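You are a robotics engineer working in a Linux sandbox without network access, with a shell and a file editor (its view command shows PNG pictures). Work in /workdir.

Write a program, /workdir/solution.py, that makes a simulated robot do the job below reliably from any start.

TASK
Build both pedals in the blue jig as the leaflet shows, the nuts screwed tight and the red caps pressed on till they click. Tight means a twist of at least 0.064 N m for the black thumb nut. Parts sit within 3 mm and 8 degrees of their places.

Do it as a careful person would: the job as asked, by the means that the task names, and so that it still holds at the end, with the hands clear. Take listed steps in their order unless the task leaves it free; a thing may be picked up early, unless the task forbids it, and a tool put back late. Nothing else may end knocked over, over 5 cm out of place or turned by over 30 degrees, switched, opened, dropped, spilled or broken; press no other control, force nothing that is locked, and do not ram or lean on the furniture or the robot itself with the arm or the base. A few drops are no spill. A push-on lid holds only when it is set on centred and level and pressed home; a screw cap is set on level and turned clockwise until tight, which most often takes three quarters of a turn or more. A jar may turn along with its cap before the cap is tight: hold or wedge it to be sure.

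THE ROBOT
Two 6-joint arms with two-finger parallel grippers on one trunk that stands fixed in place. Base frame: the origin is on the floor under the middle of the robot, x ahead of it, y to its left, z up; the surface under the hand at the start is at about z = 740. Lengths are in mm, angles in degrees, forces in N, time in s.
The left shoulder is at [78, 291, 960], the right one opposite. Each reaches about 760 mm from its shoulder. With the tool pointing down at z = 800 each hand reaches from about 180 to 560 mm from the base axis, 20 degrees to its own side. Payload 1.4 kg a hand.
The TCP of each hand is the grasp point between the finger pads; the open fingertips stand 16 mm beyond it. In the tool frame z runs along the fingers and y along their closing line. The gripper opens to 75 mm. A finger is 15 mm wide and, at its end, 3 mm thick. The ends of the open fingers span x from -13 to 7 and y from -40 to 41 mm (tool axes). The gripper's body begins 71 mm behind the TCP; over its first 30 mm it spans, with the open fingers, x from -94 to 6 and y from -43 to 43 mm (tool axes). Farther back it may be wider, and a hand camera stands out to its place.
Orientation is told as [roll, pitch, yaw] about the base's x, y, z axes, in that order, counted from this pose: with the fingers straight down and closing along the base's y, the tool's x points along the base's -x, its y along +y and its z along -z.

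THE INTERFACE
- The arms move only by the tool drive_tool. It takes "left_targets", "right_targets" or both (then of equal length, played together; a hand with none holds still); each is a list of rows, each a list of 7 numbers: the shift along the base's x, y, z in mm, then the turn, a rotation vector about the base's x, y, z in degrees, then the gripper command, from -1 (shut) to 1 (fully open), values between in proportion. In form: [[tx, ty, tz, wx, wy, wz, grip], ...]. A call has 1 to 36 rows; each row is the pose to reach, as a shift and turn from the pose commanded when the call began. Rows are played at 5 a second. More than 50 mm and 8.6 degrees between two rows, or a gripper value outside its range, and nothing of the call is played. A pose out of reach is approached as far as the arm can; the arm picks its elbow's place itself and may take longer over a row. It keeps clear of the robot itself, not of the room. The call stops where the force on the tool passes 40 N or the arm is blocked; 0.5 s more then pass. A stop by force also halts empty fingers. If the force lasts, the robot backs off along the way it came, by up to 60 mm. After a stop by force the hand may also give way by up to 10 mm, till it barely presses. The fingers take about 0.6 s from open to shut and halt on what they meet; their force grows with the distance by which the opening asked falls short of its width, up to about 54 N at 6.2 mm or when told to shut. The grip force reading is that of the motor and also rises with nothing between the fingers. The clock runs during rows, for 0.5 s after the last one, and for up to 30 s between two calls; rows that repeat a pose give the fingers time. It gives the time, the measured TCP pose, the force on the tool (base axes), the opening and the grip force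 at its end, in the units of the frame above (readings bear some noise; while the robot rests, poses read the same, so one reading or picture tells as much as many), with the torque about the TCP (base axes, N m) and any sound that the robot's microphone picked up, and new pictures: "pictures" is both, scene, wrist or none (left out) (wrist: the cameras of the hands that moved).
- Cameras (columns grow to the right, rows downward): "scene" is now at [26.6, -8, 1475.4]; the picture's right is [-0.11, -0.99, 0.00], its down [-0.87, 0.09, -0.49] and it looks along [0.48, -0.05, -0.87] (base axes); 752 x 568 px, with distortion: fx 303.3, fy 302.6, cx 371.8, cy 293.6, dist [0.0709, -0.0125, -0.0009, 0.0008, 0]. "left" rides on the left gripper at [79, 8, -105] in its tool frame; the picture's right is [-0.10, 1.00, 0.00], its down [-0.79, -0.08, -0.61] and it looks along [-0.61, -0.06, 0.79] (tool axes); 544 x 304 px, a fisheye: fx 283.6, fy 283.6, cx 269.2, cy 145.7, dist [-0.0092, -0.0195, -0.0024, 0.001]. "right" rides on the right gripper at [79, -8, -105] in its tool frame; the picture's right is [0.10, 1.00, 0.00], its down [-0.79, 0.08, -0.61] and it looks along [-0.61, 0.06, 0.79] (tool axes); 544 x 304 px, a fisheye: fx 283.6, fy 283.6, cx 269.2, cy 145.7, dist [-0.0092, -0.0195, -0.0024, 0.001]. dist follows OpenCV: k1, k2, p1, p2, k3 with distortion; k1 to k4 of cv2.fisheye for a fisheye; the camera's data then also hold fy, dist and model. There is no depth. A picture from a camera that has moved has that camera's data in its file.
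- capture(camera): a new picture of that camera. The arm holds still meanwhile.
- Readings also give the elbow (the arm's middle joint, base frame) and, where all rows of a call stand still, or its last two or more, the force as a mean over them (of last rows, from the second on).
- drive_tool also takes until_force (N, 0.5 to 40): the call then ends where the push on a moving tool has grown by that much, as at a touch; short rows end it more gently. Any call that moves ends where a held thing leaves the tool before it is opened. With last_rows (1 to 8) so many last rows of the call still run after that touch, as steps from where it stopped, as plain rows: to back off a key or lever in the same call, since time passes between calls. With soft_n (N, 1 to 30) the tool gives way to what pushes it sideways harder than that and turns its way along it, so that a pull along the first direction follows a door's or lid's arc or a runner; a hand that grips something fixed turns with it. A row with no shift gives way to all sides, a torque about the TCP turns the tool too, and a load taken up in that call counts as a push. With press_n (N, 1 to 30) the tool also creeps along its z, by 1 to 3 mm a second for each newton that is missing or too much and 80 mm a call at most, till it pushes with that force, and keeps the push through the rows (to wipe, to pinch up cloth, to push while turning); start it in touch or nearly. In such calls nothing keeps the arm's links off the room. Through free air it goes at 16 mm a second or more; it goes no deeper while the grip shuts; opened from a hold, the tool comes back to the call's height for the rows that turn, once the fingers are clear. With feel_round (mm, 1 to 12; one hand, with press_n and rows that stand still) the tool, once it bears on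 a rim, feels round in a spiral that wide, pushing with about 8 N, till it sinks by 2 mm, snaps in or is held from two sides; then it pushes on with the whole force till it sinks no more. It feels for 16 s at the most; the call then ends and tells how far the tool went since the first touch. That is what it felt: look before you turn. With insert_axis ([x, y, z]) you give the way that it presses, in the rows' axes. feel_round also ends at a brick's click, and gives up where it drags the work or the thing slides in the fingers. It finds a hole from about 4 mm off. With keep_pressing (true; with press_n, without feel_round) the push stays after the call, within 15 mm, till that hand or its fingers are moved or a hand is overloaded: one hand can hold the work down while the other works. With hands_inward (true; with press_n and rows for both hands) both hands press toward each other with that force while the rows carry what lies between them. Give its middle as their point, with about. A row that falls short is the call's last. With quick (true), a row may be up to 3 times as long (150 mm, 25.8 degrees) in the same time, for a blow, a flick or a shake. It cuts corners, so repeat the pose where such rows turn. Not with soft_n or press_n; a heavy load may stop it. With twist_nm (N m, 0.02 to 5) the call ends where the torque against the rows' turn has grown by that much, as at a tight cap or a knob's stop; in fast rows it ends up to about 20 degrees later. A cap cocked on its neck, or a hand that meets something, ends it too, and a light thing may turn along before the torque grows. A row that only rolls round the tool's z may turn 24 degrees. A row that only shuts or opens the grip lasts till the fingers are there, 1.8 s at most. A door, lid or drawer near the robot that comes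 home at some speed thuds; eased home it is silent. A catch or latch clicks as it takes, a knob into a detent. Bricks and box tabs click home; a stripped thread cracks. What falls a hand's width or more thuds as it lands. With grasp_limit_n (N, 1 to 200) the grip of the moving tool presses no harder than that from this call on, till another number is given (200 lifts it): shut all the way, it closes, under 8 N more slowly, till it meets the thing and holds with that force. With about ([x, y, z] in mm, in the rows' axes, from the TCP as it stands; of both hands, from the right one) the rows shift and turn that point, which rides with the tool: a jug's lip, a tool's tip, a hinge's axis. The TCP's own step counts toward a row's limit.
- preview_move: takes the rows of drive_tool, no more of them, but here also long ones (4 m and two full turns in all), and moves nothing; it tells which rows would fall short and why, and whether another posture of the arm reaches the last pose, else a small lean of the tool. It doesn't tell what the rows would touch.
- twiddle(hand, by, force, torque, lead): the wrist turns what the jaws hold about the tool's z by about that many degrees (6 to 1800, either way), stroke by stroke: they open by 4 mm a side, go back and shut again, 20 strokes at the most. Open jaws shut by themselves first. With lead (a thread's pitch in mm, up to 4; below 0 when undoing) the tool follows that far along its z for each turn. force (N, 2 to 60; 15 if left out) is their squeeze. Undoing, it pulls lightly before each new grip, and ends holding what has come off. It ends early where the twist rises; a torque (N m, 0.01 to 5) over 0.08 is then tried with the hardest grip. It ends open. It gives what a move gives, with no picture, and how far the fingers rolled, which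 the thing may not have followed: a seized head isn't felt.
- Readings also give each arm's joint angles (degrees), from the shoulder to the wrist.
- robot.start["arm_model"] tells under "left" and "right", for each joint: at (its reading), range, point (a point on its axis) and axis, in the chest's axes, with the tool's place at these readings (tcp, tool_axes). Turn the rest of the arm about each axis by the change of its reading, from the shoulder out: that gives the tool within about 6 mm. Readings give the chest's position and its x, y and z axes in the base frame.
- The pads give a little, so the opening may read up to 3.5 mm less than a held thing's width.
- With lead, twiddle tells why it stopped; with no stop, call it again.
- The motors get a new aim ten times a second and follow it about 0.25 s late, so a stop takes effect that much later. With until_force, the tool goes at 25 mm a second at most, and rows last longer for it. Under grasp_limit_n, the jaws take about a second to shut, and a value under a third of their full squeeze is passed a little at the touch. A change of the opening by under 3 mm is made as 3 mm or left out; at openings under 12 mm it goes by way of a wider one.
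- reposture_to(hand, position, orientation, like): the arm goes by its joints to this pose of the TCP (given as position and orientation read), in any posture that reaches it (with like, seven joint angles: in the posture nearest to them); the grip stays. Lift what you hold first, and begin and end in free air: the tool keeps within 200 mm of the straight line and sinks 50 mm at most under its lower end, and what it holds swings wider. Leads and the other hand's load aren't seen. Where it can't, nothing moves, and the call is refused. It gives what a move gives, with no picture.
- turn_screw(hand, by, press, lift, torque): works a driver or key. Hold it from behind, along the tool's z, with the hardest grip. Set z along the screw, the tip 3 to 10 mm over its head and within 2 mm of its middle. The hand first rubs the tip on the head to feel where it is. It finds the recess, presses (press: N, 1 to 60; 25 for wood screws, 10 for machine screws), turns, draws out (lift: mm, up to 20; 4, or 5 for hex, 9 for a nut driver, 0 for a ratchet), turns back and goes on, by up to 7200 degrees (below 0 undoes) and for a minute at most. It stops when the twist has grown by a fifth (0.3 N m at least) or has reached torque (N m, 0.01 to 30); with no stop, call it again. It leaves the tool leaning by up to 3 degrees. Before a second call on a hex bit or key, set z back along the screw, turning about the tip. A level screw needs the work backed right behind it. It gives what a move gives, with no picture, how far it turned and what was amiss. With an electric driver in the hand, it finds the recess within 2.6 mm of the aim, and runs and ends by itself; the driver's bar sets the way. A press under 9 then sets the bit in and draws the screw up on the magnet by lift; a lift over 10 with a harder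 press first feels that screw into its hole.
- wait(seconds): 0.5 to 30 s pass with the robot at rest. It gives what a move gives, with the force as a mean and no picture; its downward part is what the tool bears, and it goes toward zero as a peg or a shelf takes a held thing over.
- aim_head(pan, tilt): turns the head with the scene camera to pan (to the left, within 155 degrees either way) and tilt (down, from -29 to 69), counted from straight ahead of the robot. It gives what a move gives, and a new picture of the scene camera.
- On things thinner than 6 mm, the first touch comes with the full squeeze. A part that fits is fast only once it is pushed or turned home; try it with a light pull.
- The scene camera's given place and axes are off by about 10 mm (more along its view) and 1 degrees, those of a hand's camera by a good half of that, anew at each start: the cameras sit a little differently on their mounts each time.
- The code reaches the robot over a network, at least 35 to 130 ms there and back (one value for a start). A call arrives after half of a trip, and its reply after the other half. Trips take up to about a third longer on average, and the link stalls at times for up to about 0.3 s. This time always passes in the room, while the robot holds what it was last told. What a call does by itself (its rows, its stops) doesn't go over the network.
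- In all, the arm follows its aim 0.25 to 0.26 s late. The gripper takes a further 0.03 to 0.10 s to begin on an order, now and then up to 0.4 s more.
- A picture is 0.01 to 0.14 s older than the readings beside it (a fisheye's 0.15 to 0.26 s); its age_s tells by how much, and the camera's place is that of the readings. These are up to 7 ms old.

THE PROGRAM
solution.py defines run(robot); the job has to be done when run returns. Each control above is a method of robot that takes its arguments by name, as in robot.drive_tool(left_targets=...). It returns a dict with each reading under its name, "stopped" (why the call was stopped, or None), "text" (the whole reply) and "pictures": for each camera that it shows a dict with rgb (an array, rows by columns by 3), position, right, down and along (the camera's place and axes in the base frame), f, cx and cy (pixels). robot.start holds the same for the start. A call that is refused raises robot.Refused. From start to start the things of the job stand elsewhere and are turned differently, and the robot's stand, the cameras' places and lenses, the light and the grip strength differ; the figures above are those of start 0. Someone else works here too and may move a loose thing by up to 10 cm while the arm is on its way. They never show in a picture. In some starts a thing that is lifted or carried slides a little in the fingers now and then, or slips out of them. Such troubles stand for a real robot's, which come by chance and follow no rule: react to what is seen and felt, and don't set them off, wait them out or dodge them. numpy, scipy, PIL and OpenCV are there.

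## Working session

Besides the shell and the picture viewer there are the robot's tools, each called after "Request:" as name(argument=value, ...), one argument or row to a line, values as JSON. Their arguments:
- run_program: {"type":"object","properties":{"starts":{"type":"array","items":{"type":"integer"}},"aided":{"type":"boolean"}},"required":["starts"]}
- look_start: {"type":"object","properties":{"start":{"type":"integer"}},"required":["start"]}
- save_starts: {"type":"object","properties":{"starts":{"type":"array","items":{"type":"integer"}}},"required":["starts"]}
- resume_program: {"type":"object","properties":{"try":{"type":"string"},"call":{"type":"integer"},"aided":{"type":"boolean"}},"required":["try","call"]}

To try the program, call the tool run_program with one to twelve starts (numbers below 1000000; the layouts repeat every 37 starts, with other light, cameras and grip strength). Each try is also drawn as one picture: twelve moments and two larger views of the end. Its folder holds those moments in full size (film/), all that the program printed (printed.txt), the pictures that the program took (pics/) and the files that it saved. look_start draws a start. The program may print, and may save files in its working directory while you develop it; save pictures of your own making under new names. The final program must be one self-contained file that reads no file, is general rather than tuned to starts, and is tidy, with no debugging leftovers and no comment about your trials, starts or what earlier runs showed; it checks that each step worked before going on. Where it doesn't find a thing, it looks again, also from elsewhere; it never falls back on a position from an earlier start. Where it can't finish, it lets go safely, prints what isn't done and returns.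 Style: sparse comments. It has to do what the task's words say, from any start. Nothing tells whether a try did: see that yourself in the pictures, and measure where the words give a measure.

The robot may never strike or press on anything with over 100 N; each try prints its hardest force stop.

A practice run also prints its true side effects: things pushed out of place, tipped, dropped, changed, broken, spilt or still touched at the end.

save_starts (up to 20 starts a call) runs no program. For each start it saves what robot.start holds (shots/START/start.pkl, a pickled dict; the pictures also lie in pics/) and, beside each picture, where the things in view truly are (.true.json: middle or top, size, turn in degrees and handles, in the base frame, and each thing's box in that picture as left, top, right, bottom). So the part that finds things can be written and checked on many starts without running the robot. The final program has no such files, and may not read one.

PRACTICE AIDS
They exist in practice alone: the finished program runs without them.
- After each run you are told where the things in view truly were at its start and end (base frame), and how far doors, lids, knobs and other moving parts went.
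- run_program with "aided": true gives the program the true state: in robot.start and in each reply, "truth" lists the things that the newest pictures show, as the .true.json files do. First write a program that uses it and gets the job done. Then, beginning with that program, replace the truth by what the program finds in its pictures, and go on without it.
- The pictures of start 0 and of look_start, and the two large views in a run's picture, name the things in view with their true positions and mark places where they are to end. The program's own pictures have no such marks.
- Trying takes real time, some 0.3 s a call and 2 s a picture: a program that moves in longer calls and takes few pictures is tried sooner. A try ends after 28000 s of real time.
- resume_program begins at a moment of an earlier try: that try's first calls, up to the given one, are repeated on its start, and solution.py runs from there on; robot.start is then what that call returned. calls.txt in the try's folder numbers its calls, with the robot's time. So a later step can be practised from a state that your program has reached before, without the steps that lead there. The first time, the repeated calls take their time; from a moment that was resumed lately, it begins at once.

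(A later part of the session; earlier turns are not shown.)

```bash
cd /workdir && cat src/c_vision.py src/d_arm.py
```

```text
class Thing:
    """A rigid set of solids. With a hand, its pose is told in that hand's tool frame, else in the board's."""

    def __init__(self, kind, solids, pose=None, cov=None):
        self.kind, self.solids = kind, solids
        self.pose = pose or Pose()
        self.rest, self.cov = self.pose, cov
        self.hand = None
        self.trusted = True
        self.skin = np.vstack([solid.skin(3 if solid.radius < 100 else 12) for solid in solids])

    def put(self, pose, cov, hand=None):
        """Pictures may then move the thing from this pose as far as `cov` allows."""
        self.pose = self.rest = pose
        self.cov, self.hand = cov, hand


class View:
    """A picture with its lens. The camera sits at `mount` on a carrier (tool or head) that stands at `pose`."""

    def __init__(self, picture, pose, mount=None, cov=None, hand=None):
        self.rgb = picture['rgb']
        self.f = np.array([picture['f'], picture.get('fy', picture['f'])])
        self.c = np.array([picture['cx'], picture['cy']])
        self.dist = np.array(picture.get('dist', np.zeros(5)), float)
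        self.fisheye = picture.get('model') == 'fisheye'
        self.pose, self.mount, self.cov, self.hand = pose, mount or Pose(), cov, hand
        self.image = self.rgb.astype(np.float32)
        self.light = (self.image / 255) ** GAMMA
        self.size = np.array(self.rgb.shape[1::-1])
        self.cast = np.zeros(3)
        self.riders = []
        self.slopes = {}

    @property
    def camera(self):
        return self.pose @ self.mount

    def pixels(self, q):
        d = self.dist
        if self.fisheye:
            r = np.hypot(q[..., 0], q[..., 1]) + 1e-9
            t = np.arctan2(r, q[..., 2])
            s = np.minimum(t * t, 2.0)
            t = t * (1 + s * (d[0] + s * (d[1] + s * (d[2] + s * d[3]))))
            return q[..., :2] * (t / r)[..., None] * self.f + self.c
        m = q[..., :2] / np.maximum(q[..., 2:], 1e-3)
        return self.bend(m) * self.f + self.c

    def bend(self, m):
        k1, k2, p1, p2, k3 = self.dist
        x, y = m[..., 0], m[..., 1]
        s = np.minimum(x * x + y * y, 3.0)
        k = 1 + s * (k1 + s * (k2 + s * k3))
        return np.stack([x * k + 2 * p1 * x * y + p2 * (s + 2 * x * x),
                         y * k + 2 * p2 * x * y + p1 * (s + 2 * y * y)], -1)

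    def project(self, points):
        return self.pixels(self.camera.local(np.asarray(points, float)))

    def rays(self, uv):
        m, d = (np.asarray(uv, float) - self.c) / self.f, self.dist
        if self.fisheye:
            t = seen = np.hypot(m[..., 0], m[..., 1]) + 1e-12
            for _ in range(8):
                s = np.minimum(t * t, 2.0)
                t = seen / (1 + s * (d[0] + s * (d[1] + s * (d[2] + s * d[3]))))
            q = np.concatenate([m * (np.sin(t) / seen)[..., None], np.cos(t)[..., None]], -1)
        else:
            flat = m
            for _ in range(8):
                flat = flat + m - self.bend(flat)
            q = unit(np.concatenate([flat, np.ones_like(flat[..., :1])], -1))
        return q @ self.camera.R.T

    def at_height(self, uv, z):
        eye, rays = self.camera.p, self.rays(uv)
        return eye + rays * ((z - eye[2]) / np.minimum(rays[..., 2], -1e-3))[..., None]

    def inside(self, uv, margin=3):
        ok = ((uv > margin) & (uv < self.size - 1 - margin)).all(-1)
        return ok & (np.linalg.norm((uv - self.c) / self.f, axis=-1) < (0.97 if self.fisheye else 1.6))

    def place(self, thing):
        return self.pose @ thing.pose if thing.hand is not None and thing.hand is self.hand else where(thing)

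    def gradients(self, blur):
        if blur not in self.slopes:
            soft = cv2.GaussianBlur(tint(self.image).astype(np.float32), (0, 0), blur)
            self.slopes[blur] = np.concatenate(np.gradient(soft, axis=(1, 0)), -1) * 2.5 * np.hypot(blur, 1)
        return self.slopes[blur]


def where(thing):
    return thing.pose if thing.hand is None else thing.hand.pose @ thing.pose


GAMMA = 2.2
OPPONENT = np.array([[0.3, 0.45, 0.25], [1.3, -1.3, 0], [0.65, 0.65, -1.3]])


def tint(rgb):
    """Brightness and two hues, on a log scale."""
    return np.log(rgb + 12.0) @ OPPONENT.T


def sample(image, uv):
    uv = np.asarray(uv, np.float32)
    flat = uv.reshape(-1, 2)
    x, y = np.clip(flat, 0, np.array(image.shape[1::-1]) - 1.001).T
    i, j = y.astype(int), x.astype(int)
    a, b = (x - j)[:, None], (y - i)[:, None]
    image = image.reshape(image.shape[0], image.shape[1], -1)
    out = (image[i, j] * (1 - a) + image[i, j + 1] * a) * (1 - b) + (image[i + 1, j] * (1 - a) + image[i + 1, j + 1] * a) * b
    return out.reshape(uv.shape[:-1] + (-1,))


def trace(view, things, rays):
    """Depth, expected colour, stuff and owner of what each ray meets first."""
    eye = view.camera.p
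    depth, up = np.full(len(rays), np.inf), np.zeros(len(rays))
    stuff, owner = np.zeros(len(rays), int), np.full(len(rays), -1)
    for n, thing in enumerate(things):
        pose = view.place(thing)
        e = pose.local(eye)
        for solid in thing.solids:
            to = pose.R @ (solid.centre - e)
            far = to @ to - solid.radius ** 2
            i = np.flatnonzero(rays @ to > np.sqrt(far)) if far > 0 else np.arange(len(rays))
            if len(i):
                t, normal, s = solid.cast(e, rays[i] @ pose.R)
                hit = t < depth[i]
                i = i[hit]
                depth[i], up[i], stuff[i], owner[i] = t[hit], normal[hit] @ pose.R[2], s[hit], n
    light = np.clip(up, 0, 1)[:, None]
    return depth, COLOURS[stuff, 0] * light + COLOURS[stuff, 1] * (1 - light), stuff, owner


class Edges:
    """The edges that a view should show: where, which way, and the colours expected on their two sides."""

    FIELDS = 'owner solid index step local points uv normal first second sure'.split()

    def __init__(self, view, things, only=None, spacing=4.0, faint=0.2):
        camera, parts = view.camera, []
        for n, thing in enumerate(things):
            if not thing.trusted if only is None else thing not in only:
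                continue
            pose = view.place(thing)
            eye = pose.local(camera.p)
            ahead = camera.axis @ pose.R
            for k, solid in enumerate(thing.solids):
                to = solid.centre - eye
                if solid.seen and to @ ahead > 0.35 * np.linalg.norm(to) - 1.4 * solid.radius:
                    reach = max(np.linalg.norm(to), 0.9 * solid.radius)
                    step = 1.5 ** np.round(np.log(spacing * reach / view.f[0]) / np.log(1.5))
                    step *= 2 if solid.radius > 100 else 1
                    local, tangents, ok = solid.outline(eye, step)
                    i = np.flatnonzero(ok)
                    parts.append((0 * i + n, 0 * i + k, i, 0 * i + step, local[i], pose @ local[i], tangents[i] @ pose.R.T))
        parts = parts or [(np.zeros(0, int),) * 4 + (np.zeros((0, 3)),) * 3]
        self.owner, self.solid, self.index, self.step, self.local, self.points, tangents = map(np.concatenate, zip(*parts))
        self.uv = view.project(self.points)
        along = view.project(self.points + 0.1 * tangents) - self.uv
        self.normal = unit(along)[:, ::-1] * (1, -1)
        reach = np.linalg.norm(self.points - camera.p, axis=1)
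        self.keep(view.inside(self.uv) & (np.linalg.norm(along, axis=1) * reach > 0.015 * view.f[0]))
        reach = np.linalg.norm(self.points - camera.p, axis=1)
        offsets = np.array([-1.6, -0.25, 0.25, 1.6])[:, None, None]
        rays = view.rays(self.uv + offsets * self.normal).reshape(-1, 3)
        depth, colour, stuff, owner = (a.reshape((4, -1) + a.shape[1:]) for a in trace(view, things, rays))
        colour = tint(colour)
        self.first, self.second = colour[0], colour[3]
        self.sure = ~np.isin(stuff[[0, 3]].T, (OTHER, MIRROR))
        slack = 1.0 + reach / view.f[0]
        visible = (depth[1:3].max(0) > reach - slack) & (depth[1:3].min(0) > reach - 4 * slack)
        visible &= (owner[1] == self.owner) | (owner[2] == self.owner)
        contrast = np.linalg.norm(colour[2] - colour[1], axis=1)
        clean = np.linalg.norm(colour[0] - colour[1], axis=1) + np.linalg.norm(colour[3] - colour[2], axis=1) < 0.6 * contrast
        self.keep(visible & clean & ((contrast > faint) | ~self.sure.all(1)) & self.sure.any(1))

    def keep(self, mask):
        for name in self.FIELDS:
            if hasattr(self, name):
                setattr(self, name, getattr(self, name)[mask])

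    def find(self, view, reach):
        """Looks across each edge; gives how far off it shows (px) and how well it matches (0 to 1)."""
        s = np.arange(-reach - 2.5, reach + 2.6, 0.5)
        line = self.uv[:, None] + s[:, None] * self.normal[:, None]
        aside = self.normal[:, None, ::-1] * (0.9, -0.9)
        rgb = (sample(view.image, line) + sample(view.image, line + aside) + sample(view.image, line - aside)) / 3
        colour = tint(rgb) - view.cast
        before, after = colour[:, :-8], colour[:, 8:]
        light = sum(sample(view.light, line + k * aside) for k in (-1, 0, 1)) / 3
        jump = after - before
        size = np.linalg.norm(jump, axis=2)
        expected = np.where(self.sure[:, 1:, None], self.second[:, None], after) - np.where(self.sure[:, :1, None], self.first[:, None], before)
        score = np.maximum(0, (unit(jump) * unit(expected)).sum(2)) ** 2 * size / (size + 0.3 * np.linalg.norm(expected, axis=2) + 0.06)
        for seen, wanted, sure in ((before, self.first, self.sure[:, :1]), (after, self.second, self.sure[:, 1:])):
            miss = (((seen - wanted[:, None]) / (0.9, 0.4, 0.4)) ** 2).sum(2) / (1 + 0.25 * (expected ** 2).sum(2))
            score = score * np.where(sure, 1 / (1 + 0.5 * miss), 0.8)
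        way = (light[:, 8:] - light[:, :-8]) / (light[:, 8:] + light[:, :-8] + 0.004)
        whole = ((light[:, 8:] - light[:, :-8]) * way).sum(2)
        rise = light[:, 3:] - light[:, :-3]
        rise = (rise[:, 1:] + rise[:, :-1]) / 2
        left, middle, right = ((rise[:, k:k + size.shape[1]] * way).sum(2) for k in (1, 2, 3))
        peak = (middle >= left) & (middle > right) & (middle > 0.25 * whole)
        s = s[4:-4]
        best = (score * peak * np.exp(-0.5 * (s / (0.9 * reach)) ** 2)).argmax(1)
        i = np.arange(len(best)), best
        fine = 0.25 * (left[i] - right[i]) / np.minimum(left[i] - 2 * middle[i] + right[i], -1e-6)
        return s[best] + np.clip(fine, -0.25, 0.25), (score * peak)[i]


def image_motion(view, edges, things, free):
    """How each edge point moves in the picture (2 x n) for small motions of the free views and things."""
    camera = view.camera
    q = camera.local(edges.points)
    slope = np.stack([view.pixels(q + 0.01 * d) - edges.uv for d in np.eye(3)], -1) * 100 @ camera.R.T
    J = np.zeros((len(q), 2, 6 * len(free)))
    riding = np.array([t.hand is not None and t.hand is view.hand for t in things])[edges.owner]
    for k, item in enumerate(free):
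        if item is view:
            i, sign, origin, axes = ~riding, -1, view.pose.p, np.eye(3)
        elif item in things:
            i, sign, origin = edges.owner == things.index(item), 1, view.place(item).p
            axes = view.place(item).R @ item.pose.R.T
        else:
            continue
        arm = (edges.points[i] - origin)[:, None]
        J[i, :, 6 * k:6 * k + 6] = sign * np.concatenate([slope[i] @ axes, np.cross(arm, slope[i]) @ axes], -1)
    return J


def search(view, things, item, only=None, bright=False, count=700):
    """Coarse placing of a view or a thing within its uncertainty, by trying many poses on a blurred picture."""
    edges = Edges(view, things, only, spacing=6, faint=0.35)
    if len(edges.uv) < 12:
        return
    rng = np.random.default_rng(1)
    edges.keep(rng.permutation(len(edges.uv))[:350])
    J = image_motion(view, edges, things, [item])
    known = edges.sure.all(1) | bright
    jump = edges.second - edges.first
    wanted = (edges.normal[:, :, None] * (unit(jump) / np.clip(0.6 * np.linalg.norm(jump, axis=1), 0.3, 0.8)[:, None])[:, None])
    wanted = (wanted.reshape(-1, 6) * known[:, None]).astype(np.float32)
    information = np.linalg.inv(item.cov)
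    mean, cov = np.zeros(6), item.cov
    size = np.sqrt(np.einsum('nia,ab,nib->n', J, cov, J).mean())
    for blur in [b for b in (8, 8, 5, 5, 3, 3, 2, 1.5) if b < max(size, 2.1)]:
        tries = mean + rng.standard_normal((count, 6)) @ np.linalg.cholesky(cov).T
        uv = np.clip(edges.uv + (tries @ J.reshape(-1, 6).T).reshape(count, -1, 2) + 0.5, 0, view.size - 1).astype(int)
        match = np.einsum('tnc,nc->tn', view.gradients(blur)[uv[..., 1], uv[..., 0]], wanted)
        score = np.clip(match, -0.3, 1).sum(1) / max(known.sum(), 20) - 0.002 * np.einsum('ta,ab,tb->t', tries, information, tries)
        elite = tries[np.argsort(-score)[:count // 20]]
        mean, cov = elite.mean(0), 1.3 * np.cov(elite.T) + 0.03 * cov
    item.pose = item.pose.moved(mean)


def fit(views, things, free, only=None, reaches=(6, 3, 2), start=None, noise=0.55):
    """Moves the free views and things till their edges lie on the pictures'. Gives each thing's share of edges found."""
    start = start or [item.pose for item in free]
    prior = np.zeros((6 * len(free),) * 2)
    for k, item in enumerate(free):
        prior[6 * k:6 * k + 6, 6 * k:6 * k + 6] = np.linalg.inv(item.cov)
    for reach in reaches:
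        rows, misses, weights, owners = [], [], [], []
        for view in views:
            scene = things + view.riders
            edges = Edges(view, scene, only)
            miss, weight = edges.find(view, reach)
            rows.append(np.einsum('ni,nia->na', edges.normal, image_motion(view, edges, scene, free)))
            misses.append(miss)
            weights.append(np.clip((weight - 0.08) / 0.35, 0, 1))
            owners += [scene[n] for n in edges.owner]
            view.edges, view.miss, view.weight = edges, miss, weights[-1]
        J, miss, weight = np.vstack(rows), np.concatenate(misses), np.concatenate(weights)
        offset = np.concatenate([item.pose.minus(first) for item, first in zip(free, start)] + [np.zeros(0)])
        x = np.zeros(len(offset))
        for scale in np.geomspace(reach, max(0.6, reach / 4), 6):
            w = weight / (1 + ((miss - J @ x) / scale) ** 2) ** 2 / noise ** 2
            information = prior + (J.T * w) @ J
            x = np.linalg.solve(information, J.T @ (w * miss) - prior @ offset)
        for k, item in enumerate(free):
            item.pose = item.pose.moved(x[6 * k:6 * k + 6])
    cov = np.linalg.inv(information)
    for k, item in enumerate(free):
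        item.fitted = cov[6 * k:6 * k + 6, 6 * k:6 * k + 6]
    found = np.minimum(1, 2 * weight) * (np.abs(miss - J @ x) < 1.0)
    tally = {}
    for thing, f in zip(owners, found):
        tally.setdefault(thing, []).append(f)
    for thing in things + [r for view in views for r in view.riders]:
        thing.shown = len(tally.get(thing, ()))
        thing.found = float(np.mean(tally.get(thing, 0.0)))
    return float(found.mean()) if len(found) else 0.0


def balance(view, things):
    """Finds the picture's colour cast from the wood of the board."""
    uv = np.stack(np.meshgrid(*(np.arange(8, n, 14.0) for n in view.size)), -1).reshape(-1, 2)
    _, colour, stuff, _ = trace(view, things + view.riders, view.rays(uv))
    wood = (stuff == WOOD) & view.inside(uv)
    if wood.sum() > 25:
        view.cast = np.median(tint(sample(view.image, uv[wood])) - tint(colour[wood]), 0)
    return wood.sum() > 25


DOWN = np.diag([-1.0, 1.0, -1.0])
FULL_GAP = 75.0


class Trouble(Exception):
    """A step did not work."""


def attitude(heading, tilt):
    """Tool axes for fingers that point down, tilted toward the heading; the camera trails behind."""
    return turn(Z, heading) @ turn(Y, -tilt) @ DOWN


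def spin(axis, angles, v):
    c, s = np.cos(angles)[:, None], np.sin(angles)[:, None]
    return v * c + np.cross(axis, v) * s + (v @ axis)[..., None] * axis * (1 - c)


def sweep(axis, a, b):
    return np.arctan2(np.cross(a, b) @ axis, (a * b).sum(-1) - (a @ axis) * (b @ axis))


def camera_pose(picture):
    return Pose(picture['position'], square(np.array([picture['right'], picture['down'], picture['along']]).T))


class Arm:
    """Kinematics in the base frame; joint angles are in radians."""

    def __init__(self, model, chest):
        moving = [k for k, (low, high) in enumerate(model['range']) if high > low]
        self.at, self.range = np.radians(model['at'])[moving], np.radians(model['range'])[moving]
        self.points, self.axes = chest @ np.array(model['point'])[moving], unit(np.array(model['axis'])[moving]) @ chest.R.T
        self.tool = chest @ Pose(model['tcp'], square(np.array(model['tool_axes']).T))
        self.wrist = self.points[5] + self.axes[5] * ((self.points[4] - self.points[5]) @ self.axes[5])

    def forward(self, q):
        link, points, axes = Pose(), [], []
        for point, axis, change in zip(self.points, self.axes, q - self.at):
            points.append(link @ point)
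            axes.append(link.R @ axis)
            link = link @ Pose().turned(rot(axis * change), point)
        return link @ self.tool, np.array(points), np.array(axes)

    def inverse(self, p, R):
        """Joint angles for many poses at once, and for each joint the degrees left to its limit."""
        a, P = self.axes, self.points
        G = R @ self.tool.R.T
        wrist = p + G @ (self.wrist - self.tool.p) - P[0]
        d0 = sweep(a[0], self.wrist - P[0], wrist)
        roll, side = spin(a[0], -d0, G @ a[5]), spin(a[0], -d0, G @ a[4])
        u, v = a[1] @ a[5], a[1] @ np.cross(a[4], a[5])
        d4 = np.arcsin(np.clip(roll @ a[1] * np.sign(v) / np.hypot(u, v), -1, 1)) - np.arctan(u / v)
        pitch = sweep(a[1], spin(a[4], d4, a[5]), roll)
        d5 = sweep(a[5], a[4], spin(a[4], -d4, spin(a[1], -pitch, side)))
        span = P[0] + spin(a[0], -d0, wrist) - spin(a[1], pitch, self.wrist - P[3]) - P[1]
        upper, fore = P[2] - P[1], P[3] - P[2]
        lengths = np.linalg.norm(upper) * np.linalg.norm(fore)
        bend = np.arccos(np.clip(((span * span).sum(1) - upper @ upper - fore @ fore) / (2 * lengths), -1, 1))
        bent = sweep(a[1], upper, fore)
        d2 = np.sign(bent) * bend - bent
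        d1 = sweep(a[1], upper + spin(a[1], d2, fore), span)
        q = wrap(self.at + np.c_[d0, d1, d2, pitch - d1 - d2, d4, d5] - self.range.mean(1), 2 * np.pi) + self.range.mean(1)
        room = np.degrees(np.minimum(q - self.range[:, 0], self.range[:, 1] - q))
        room[:, 2] = np.minimum(room[:, 2], np.degrees(bend) - 18)
        room[:, 0] = np.minimum(room[:, 0], (np.hypot(wrist[:, 0], wrist[:, 1]) - 90) / 3)
        return q, room

    def joints(self, pose):
        return self.inverse(pose.p[None], pose.R[None])[0][0]


class Hand:
    """One arm. A Kalman filter, fed by pictures, tells how the true pose differs from the one that the motors read."""

    SPREADS = np.r_[np.radians([1.2, 1.2, 1.2, 2, 2, 2, 0, 0.08, 0.12, 0.5, 0.5, 0, 0, 0, 0, 0.3, 0.3, 0, 0.08]),
                    8, 8, 8, np.radians([0.5, 0.5, 1, 0.12, 0.12, 0.2, 0.35, 0.3, 0.25])]
    BACKLASH = np.radians(0.15)

    def __init__(self, cell, side):
        self.cell, self.robot, self.side = cell, cell.robot, side
        start = self.robot.start
        self.arm = Arm(start['arm_model'][side], Pose(start['chest position'], square(np.array(start['chest axes']).T)))
        self.x, self.P = np.zeros(len(self.SPREADS)), np.diag(self.SPREADS ** 2)
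        self.x[18] = self.BACKLASH
        self.q, self.slack, self.load, self.parked = None, 0.0, None, False
        self.hear(start)
        self.sent, self.opening = self.read, FULL_GAP
        self.lens = self.mount = self.read.inv() @ camera_pose(start['pictures'][side])
        self.shapes = {}

    def hear(self, reply):
        roll, pitch, yaw = reply[self.side + '_orientation']
        self.gap, self.force = reply[self.side + '_finger_gap'], np.array(reply[self.side + '_contact_force'])
        self.note(Pose(reply[self.side + '_position'], turn(Z, yaw) @ turn(Y, pitch) @ turn(X, roll) @ DOWN))

    def note(self, read):
        q = self.arm.joints(read)
        if self.q is not None:
            self.slack = float(np.clip(self.slack + (q - self.q)[0] / max(self.x[18], self.BACKLASH / 3), -1, 1))
            keep = np.ones(len(self.x))
            keep[-6:] = 0.9 * np.exp(-np.abs(q - self.q) / np.radians(12))
            self.x, self.P = self.x * keep, self.P * np.outer(keep, keep) + np.diag((1 - keep ** 2) * self.SPREADS ** 2)
        self.read, self.q = read, q

    def effects(self, q, slack):
        """How joint offsets, sag, backlash, the board's place and free play each move the tool."""
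        tool, points, axes = self.arm.forward(q)
        J = np.vstack([np.cross(axes, tool.p - points).T, axes.T])
        masses = [((points[1] + points[2]) / 2, 12, 2), ((points[2] + points[3]) / 2, 10, 3), (points[3], 4, 3),
                  (points[5], 4, 5), ((points[5] + tool.p) / 2, 6, 6)]
        torque = sum(weight / 1000 * (np.cross(at - points, -Z) * axes).sum(1) * (np.arange(6) < carriers)
                     for at, weight, carriers in masses)
        return np.hstack([J, J * (torque - (0, 9, 4.5, 0.3, 0, 0)), J * np.tanh(torque / 0.1), -J[:, :1] * slack,
                          lever(tool.p - self.cell.base.p), J])

    @property
    def pose(self):
        return self.cell.base.inv() @ self.read.moved(self.effects(self.q, self.slack) @ self.x)

    @property
    def lag(self):
        return (self.read.p - self.sent.p) @ self.cell.base.R

    def doubt(self):
        H = both(self.cell.base.R.T) @ self.effects(self.q, self.slack)
        return H, H @ self.P @ H.T + spread(0.25, 0.08)

    def learn(self, pose, cov):
        H, S = self.doubt()
        K = self.P @ H.T @ np.linalg.inv(S)
        self.x = self.x + K @ pose.minus(self.pose)
        self.P = self.P - K @ (S - cov) @ K.T
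        self.P = (self.P + self.P.T) / 2

    def aims(self, poses, loose):
        """The readings at which the hand truly has these poses; if loose, the base motor stands in the middle of its play."""
        slack, error, aims = self.slack, self.effects(self.q, self.slack) @ self.x, []
        link = self.q[0] - slack * self.x[18]
        for pose in poses:
            true = self.cell.base @ pose
            for k in range(3):
                q = self.arm.joints(true.moved(-error))
                if k == 1:
                    change = q[0] - slack * self.x[18] - link
                    link += change
                    slack = 0.0 if loose else np.sign(change) if abs(change) > np.radians(0.03) else 0.6 * slack
                error = self.effects(q, slack) @ self.x
            aims.append(true.moved(-error))
        return aims

    def drive(self, poses, gap=None, pace=25.0, trim=0.0, dwell=1, loose=False, **options):
        """Goes through these true poses, `pace` mm a row. `trim` is the share of the arm's lag that is made up for."""
        self.opening = self.opening if gap is None else gap
        self.parked = False
        origin = self.sent.moved(trim * self.read.minus(self.sent))
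        rows, last = [], origin
        for aim in self.aims(poses, loose) or [origin]:
            step = aim.minus(last)
            count = int(max(np.linalg.norm(step[:3]) / pace, np.degrees(np.linalg.norm(step[3:])) / 6.5)) + 1
            rows += [last.moved(step * (k + 1) / count) for k in range(count)]
            last = aim
        rows += [last] * dwell
        grip = float(np.clip(2 * self.opening / FULL_GAP - 1, -1, 1))
        for k in range(0, len(rows), 36):
            steps = [row.minus(origin) for row in rows[k:k + 36]]
            targets = [[*map(float, np.r_[step[:3], np.degrees(step[3:])]), grip] for step in steps]
            reply = self.robot.drive_tool(**{self.side + '_targets': targets}, **options)
            self.hear(reply)
            origin = rows[k:k + 36][-1]
            self.sent = self.read if reply['stopped'] or 'press_n' in options else origin
            if reply['stopped']:
                break
        return reply

    def reach(self, p, R):
        """For poses in the board's frame: joint angles, and a cost that is endless out of reach."""
        q, room = self.arm.inverse(self.cell.base @ p, self.cell.base.R @ R)
        return q, np.where(room.min(1) > 6, (np.maximum(0, 1 - room / 28) ** 2).sum(1) * 3, np.inf)

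    def shape(self, gap):
        gap = round(gap)
        if gap not in self.shapes:
            self.shapes[gap] = Bulk(hand_solids(gap, self.lens))
        return self.shapes[gap]

    def fingers(self):
        fingers = Thing('fingers', finger_solids(self.gap))
        fingers.hand, fingers.trusted = self, False
        return fingers

    def view(self):
        picture = self.robot.capture(camera=self.side)['pictures'][self.side]
        view = View(picture, self.pose, self.mount, self.doubt()[1], self)
        view.riders = [self.fingers()]
        return view

    def calibrate(self, picture):
        """Finds where the camera truly sits from the outline of the open fingers."""
        view = View(picture, Pose(), self.mount, None, self)
        fingers = self.fingers()
        fingers.cov, fingers.trusted = spread(5, 0.35), True
        backdrop = Thing('backdrop', [box((-3000, 3000), (-3000, 3000), (60, 70), OTHER, False)])
        search(view, [fingers, backdrop], fingers, bright=True)
        found = fit([view], [fingers], [fingers], reaches=(5, 3, 2, 2), start=[Pose()], noise=0.4)
        if found > 0.5:
            self.mount = fingers.pose.inv() @ self.mount
        return found
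```

```bash
cd /workdir && cat src/e_plan.py src/f_cell.py
```

```text
SPARE = 4.5  # room between an open finger and the part
SYMMETRY = {'spindle': 60, 'body': 180, 'reflector': 180}


class Bulk:
    """Convex blocks that move together."""

    def __init__(self, blocks):
        self.blocks = blocks
        most = max(len(block.planes) for block in blocks)
        self.planes = np.stack([np.resize(block.planes, (most, 4)) for block in blocks], 1).astype(np.float32)
        self.skin = np.vstack([block.skin(15) for block in blocks] + [block.corners for block in blocks])

    def carrying(self, thing, pose):
        corners = [(x, y, z) for x, y, z in itertools.product(*zip(thing.skin.min(0), thing.skin.max(0)))]
        return Bulk(self.blocks + [Block(pose @ corners, OTHER)])


class Room:
    """What a hand must keep clear of."""

    def __init__(self, things):
        self.points = np.vstack([where(thing) @ thing.skin for thing in things])
        self.slabs = [(where(thing), solid) for thing in things for solid in thing.solids if solid.radius > 100]

    def clearance(self, pose, bulk, most=20.0):
        skin = pose @ bulk.skin
        near = self.points[((self.points > skin.min(0) - most) & (self.points < skin.max(0) + most)).all(1)]
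        gaps = [solid.distance(at.local(skin)).min() for at, solid in self.slabs]
        if len(near):
            local = np.vstack([pose.local(near).T, np.ones(len(near))]).astype(np.float32)
            gaps.append((bulk.planes @ local).max(0).min())
        return float(min(most, *gaps))


class Grip:
    """The tool's pose in a part's frame when it holds the part at a point, `depth` along the fingers."""

    def __init__(self, point, R, width, depth, cost):
        self.pose = Pose(point - R @ (0.3, 0, depth), R)
        self.point, self.width, self.cost = np.array(point, float), width, cost
        self.opening = min(FULL_GAP, width + 2 * SPARE)


def grips_for(kind):
    upright, around = range(-40, 51, 5), [t for t in range(-140, 141, 10)]
    if kind in RINGS:
        _, r, _, h, _ = RINGS[kind]
        corner = lambda tilt: 6 * abs(np.sin(np.radians(tilt)))
        return [Grip(Z * h / 2, attitude(0, t), 2 * r, np.clip(14 - (h / 2 + below - corner(t)) / np.cos(np.radians(t)), 5, most), cost)
                for t in upright for below, most, cost in ((3, 10, 0), (-1.3, 13, 3))]
    if kind == 'spindle':
        return [Grip(Z * z, attitude(a, t), width, 5, cost) for a in range(0, 60, 10) for t in upright
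                for z, width, cost in ((60, 8.9, 0), (98, 6.9, 0.7))]
    if kind == 'reflector':
        return [Grip(Z * 53, attitude(a, t), width, 8, cost) for t in upright for a, width, cost in ((0, 6.6, 0), (90, 13.7, 0.5))]
    if kind == 'cap':
        return [Grip(Z * z, attitude(0, t), 26, depth, cost) for t in range(-140, 141, 5)
                for z, depth, cost in ((15, 5, 0), (15, 9, 0.7))]
    grips = [Grip(Z * 71, attitude(a, t), 25.8, depth, cost) for a in range(0, 180, 15) for t in (upright if a % 90 else around)
             for depth, cost in ((7, 0), (10, 0.7))]
    grips += [Grip(Z * z, attitude(0, t), 20.2, 8, 0.3) for z in (24, 36, 46) for t in around if abs(t) > 35]
    grips += [Grip((0, y, 56), attitude(90, t), 19.3, 6, 1.5) for y in (-36.6, 36.6) for t in around]
    return grips + [Grip((0, y, 34.9), turn(X, 90) @ attitude(0, t), 61.8, 7, 2) for y in (-36.6, 36.6) for t in range(0, 360, 15)]


GRIPS = {kind: grips_for(kind) for kind in SHAPES}


class Stop:
    """A place where a part is taken or left: it moves upright over `rise`, and is let go at one of the heights in `drops`."""

    def __init__(self, pose, rise, drops=(0.0,), cost=0.0):
        self.pose, self.rise, self.drops, self.cost = pose, rise, drops, cost


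class Leg:
    """One carry: which hand, which grip, and the part's pose at both ends."""

    def __init__(self, hand, grip, source, stop, target, drop, cost):
        self.hand, self.grip, self.source, self.stop, self.target, self.drop, self.cost = hand, grip, source, stop, target, drop, cost


def awkwardness(R):
    """A hand sees best, and sags least, when it points down with a slight tilt."""
    tilt = np.degrees(np.arctan2(-R[:, 2, 0], -R[:, 2, 2])) - 12
    return (tilt / np.where(tilt > 0, 24, 40)) ** 2 + 12 * R[:, 2, 1] ** 2


class Router:
    """Finds the cheapest carries that take a part to a goal, setting it down on the way where one grip cannot do."""

    def __init__(self, cell, thing, others, start, goals, spots=(), banned=()):
        self.thing, self.room, self.stops = thing, Room(others), [start, *goals, *spots]
        self.goals = 1 + len(goals)
        self.grips = GRIPS[thing.kind]
        self.hands = cell.hands
        self.turns = [Pose(R=turn(Z, a)) for a in range(0, 360, SYMMETRY.get(thing.kind, 15))]
        self.own = Room([Thing(thing.kind, thing.solids)]) if thing.kind in ('body', 'spindle') else None
        held = [[spun @ grip.pose for spun in self.turns] for grip in self.grips]
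        p, R = np.array([[h.p for h in row] for row in held]), np.array([[h.R for h in row] for row in held])
        self.cost = np.full((len(self.stops), len(self.hands)) + p.shape[:2], np.inf)
        for n, stop in enumerate(self.stops):
            at, axes = stop.pose @ p, stop.pose.R @ R
            usable = (axes[..., 2, 2] < -0.55) & (np.abs(axes[..., 2, 1]) < 0.4)
            at, axes = at[usable], axes[usable]
            for h, hand in enumerate(self.hands):
                low, high = (hand.reach(at + Z * z, axes)[1] for z in (stop.drops[0], stop.rise + 12))
                self.cost[n, h][usable] = awkwardness(axes) + (low + high) / 2 + stop.cost
        for hand, grip in banned:
            self.cost[0, self.hands.index(hand), [g for g, other in enumerate(self.grips) if alike(grip, other)]] += 4
        self.cost = (self.cost + np.array([grip.cost for grip in self.grips])[:, None] / 2).reshape(len(self.stops), -1, len(self.turns))
        self.best, self.checked = self.cost.min(2), {}

    def parts(self, n, k, s):
        return self.stops[n], self.hands[k // len(self.grips)], self.grips[k % len(self.grips)], self.stops[n].pose @ self.turns[s]

    def check(self, n, k, s):
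        stop, hand, grip, pose = self.parts(n, k, s)
        bulk, tool = hand.shape(grip.opening), pose @ grip.pose
        if self.own and self.own.clearance(grip.pose, bulk) < 1.5:
            self.cost[:, k] = self.best[:, k] = np.inf
            return
        penalty = np.inf
        for drop in stop.drops:
            gap = self.room.clearance(tool.shifted(Z * drop), bulk)
            if gap > (0.8 if drop == stop.drops[-1] else 2.0):
                above = min(self.room.clearance(tool.shifted(Z * z), bulk) for z in np.arange(drop + 8, stop.rise + 35, 16))
                if above > 2:
                    penalty = 1.5 * (1 - min(gap, 5) / 5) ** 2 + 2 * (1 - min(above, 10) / 10) ** 2 + 0.04 * (drop - stop.drops[0])
                break
        self.checked[n, k, s] = drop
        self.cost[n, k, s] += penalty
        self.best[n, k] = self.cost[n, k].min()

    def cheapest(self, most_legs):
        value, trail, best = self.best[0], [], (np.inf, [])
        for _ in range(most_legs):
            total = value + self.best
            via, arrival = total.argmin(1), total.min(1)
            n = 1 + int(arrival[1:self.goals].argmin())
            if arrival[n] < best[0]:
                chain = [(n, via[n])]
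                for came, origin in reversed(trail):
                    m = origin[chain[-1][1]]
                    chain += [(m, chain[-1][1]), (m, came[m])]
                best = arrival[n], [(0, chain[-1][1])] + chain[::-1]
            if len(self.stops) == self.goals:
                break
            onward = (arrival[:, None] + self.best + 3)[self.goals:]
            trail.append((via, onward.argmin(0) + self.goals))
            value = onward.min(0)
        return best

    def legs(self, most_legs=1):
        for _ in range(6000):
            cost, chain = self.cheapest(most_legs)
            chain = [(n, k, int(self.cost[n, k].argmin())) for n, k in chain]
            unchecked = [key for key in chain if key not in self.checked]
            if not unchecked:
                return [Leg(*self.parts(*a)[1:], self.stops[b[0]], self.parts(*b)[3], self.checked[b], cost)
                        for a, b in zip(chain[::2], chain[1::2])]
            for key in unchecked:
                self.check(*key)
        return []


def alike(a, b):
    difference = a.pose.minus(b.pose)
    return np.linalg.norm(a.point - b.point) < 5 and np.degrees(np.linalg.norm(difference[3:])) < 18


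def free_path(hand, goal, room, bulk):
    """Poses that lead to the goal clear of the room: up, across by the joints, and down."""
    start, base = hand.pose, hand.cell.base.inv()
    ends = []
    for pose in (start, goal):
        least = min(room.clearance(pose, bulk), 3) - 0.5
        lifts = [pose]
        for z in range(15, 181, 15):
            lifted = pose.shifted(Z * z)
            if np.isinf(hand.reach(lifted.p[None], lifted.R[None])[1][0]) or room.clearance(lifted, bulk) < least:
                break
            lifts.append(lifted)
        ends.append(lifts)
    options = [(15 * (i + j) + 4 * bulge, i, j, bulge) for i in (0, 2, 4, 7, 10, 12) for j in (0, 2, 4, 7, 10, 12) for bulge in (0, 15, 30, 50)]
    options = sorted({(c, min(i, len(ends[0]) - 1), min(j, len(ends[1]) - 1), b) for c, i, j, b in options})
    for margin in (14, 7):
        tried = set()
        for _, i, j, bulge in options:
            if (i, j, bulge) in tried:
                continue
            tried.add((i, j, bulge))
            a, b = ends[0][i], ends[1][j]
            qa, qb = (hand.reach(pose.p[None], pose.R[None])[0][0] for pose in (a, b))
            count = int(max(np.linalg.norm(a.p - b.p) / 12, np.degrees(np.abs(qa - qb).max()) / 4, bulge / 1.2)) + 1
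            floors = [room.clearance(pose, bulk) - 0.5 for pose in (a, b)]
            path = {}
            for k in sorted(range(1, count), key=lambda k: -(k & -k)):
                t = k / count
                q = qa + t * (qb - qa) - np.radians(bulge) * np.sin(np.pi * t) * np.eye(6)[1]
                pose = path[k] = base @ hand.arm.forward(q)[0]
                needed = min(margin, *(floor + 0.2 * np.linalg.norm(pose.p - end.p) for floor, end in zip(floors, (a, b))))
                if q[1] < hand.arm.range[1, 0] + 0.2 or room.clearance(pose, bulk) < needed:
                    break
            else:
                return [a] * (2 if i else 0) + [path[k] for k in range(2, count - 1, 2)] + [b] * (2 if j else 0) + [goal]
    raise Trouble('no free way for the %s hand' % hand.side)


class Cell:
    """The workplace as the robot knows it."""

    def __init__(self, robot):
        self.robot = robot
        self.base = Pose((350, 0, TABLE_HEIGHT + THICKNESS))
        self.hands = [Hand(self, side) for side in ('left', 'right')]
        self.board = Thing('board', board_solids())
        self.table = Thing('table', [box((-130, 520), (-700, 700), (-60, -THICKNESS), OTHER, False)])
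        self.shelf = Thing('shelf', [box((-150, 146), (-480, 480), (TABLE_HEIGHT + 60, TABLE_HEIGHT + 146), OTHER, False)])
        self.parts = [Thing(kind, SHAPES[kind], Pose(place), spread((0.3, 0.3, 0.2), 0.6)) for kind, place in HOMES]
        self.ghosts = []

    def settle(self, base):
        self.base = base
        self.shelf.pose = base.inv()

    def scene(self):
        return [self.board] + self.parts

    def obstacles(self, *but):
        return [self.board, self.table, self.shelf] + [p for p in self.parts if p not in but and p.hand is None] + self.ghosts

    def park(self, hand):
        if not hand.parked:
            side = np.sign(hand.arm.points[0, 1])
            self.travel(hand, self.base.inv() @ Pose((250, 460 * side, TABLE_HEIGHT + 250), attitude(20 * side, 10)), FULL_GAP)
            hand.parked = True

    def travel(self, hand, goal, gap=None):
        """Takes a hand through free air to a pose; the fingers go to `gap` on the way."""
        bulk = hand.shape(hand.opening if hand.load is None else max(hand.gap, 0))
        if hand.load is not None:
            bulk = bulk.carrying(hand.load, hand.load.pose)
        elif gap is not None:
            bulk = Bulk(bulk.blocks + hand.shape(gap).blocks) if abs(gap - hand.opening) > 1 else bulk
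        room = Room(self.obstacles())
        if gap is not None and hand.load is None and room.clearance(hand.pose, bulk) < 2:
            self.travel(hand, goal)
            reply = hand.drive([goal], gap, dwell=3)
        else:
            reply = hand.drive(free_path(hand, goal, room, bulk), gap, pace=30)
        if not reply['stopped'] and 4.5 < np.linalg.norm(hand.lag) < 15:
            reply = hand.drive([goal], trim=0.7)
        if reply['stopped'] or np.linalg.norm(hand.pose.p - goal.p) > 15:
            raise Trouble('the %s hand did not get through: %s' % (hand.side, reply['stopped']))

    def look(self, hand, *free, learn=True):
        """Takes a picture, and corrects from it the hand's pose and those of the given things."""
        view, scene = hand.view(), self.scene()
        items = [view, *free]
        expected, poses, cov = view.pose, [item.pose for item in items], view.cov
        start, results = [expected] + [thing.rest for thing in free], []
        for widen in (0, 1):
            view.cov = cov + widen * spread(8, 1.5) + (not learn) * spread(1, 0.3)
            for item, pose in zip(items, poses):
                item.pose = pose
            if np.sqrt(np.trace(view.cov[:3, :3])) > 3.5:
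                search(view, scene + view.riders, view, only=[t for t in scene if t.trusted and t.hand is None])
            balance(view, scene)
            fit([view], scene, items, reaches=(6, 3, 2), start=start)
            results.append((self.board.found - 0.1 * widen, [item.pose for item in items]))
            if self.board.found > 0.65:
                break
        if len(results) > 1 and results[0][0] > results[1][0]:
            view.cov, widen = cov, 0
            for item, pose in zip(items, results[0][1]):
                item.pose = pose
            fit([view], scene, items, reaches=(2,), start=start)
        note('look', hand, view, expected, self.board.found, free, poses[1:]) #DEV
        view.good = self.board.found > 0.5 and self.board.shown > 25
        if view.good and learn:
            hand.P[19:22, 19:22] += widen * 25 * np.eye(3)
            hand.learn(view.pose, view.fitted + spread(0.2, 0.06) / 2)
        return view
```

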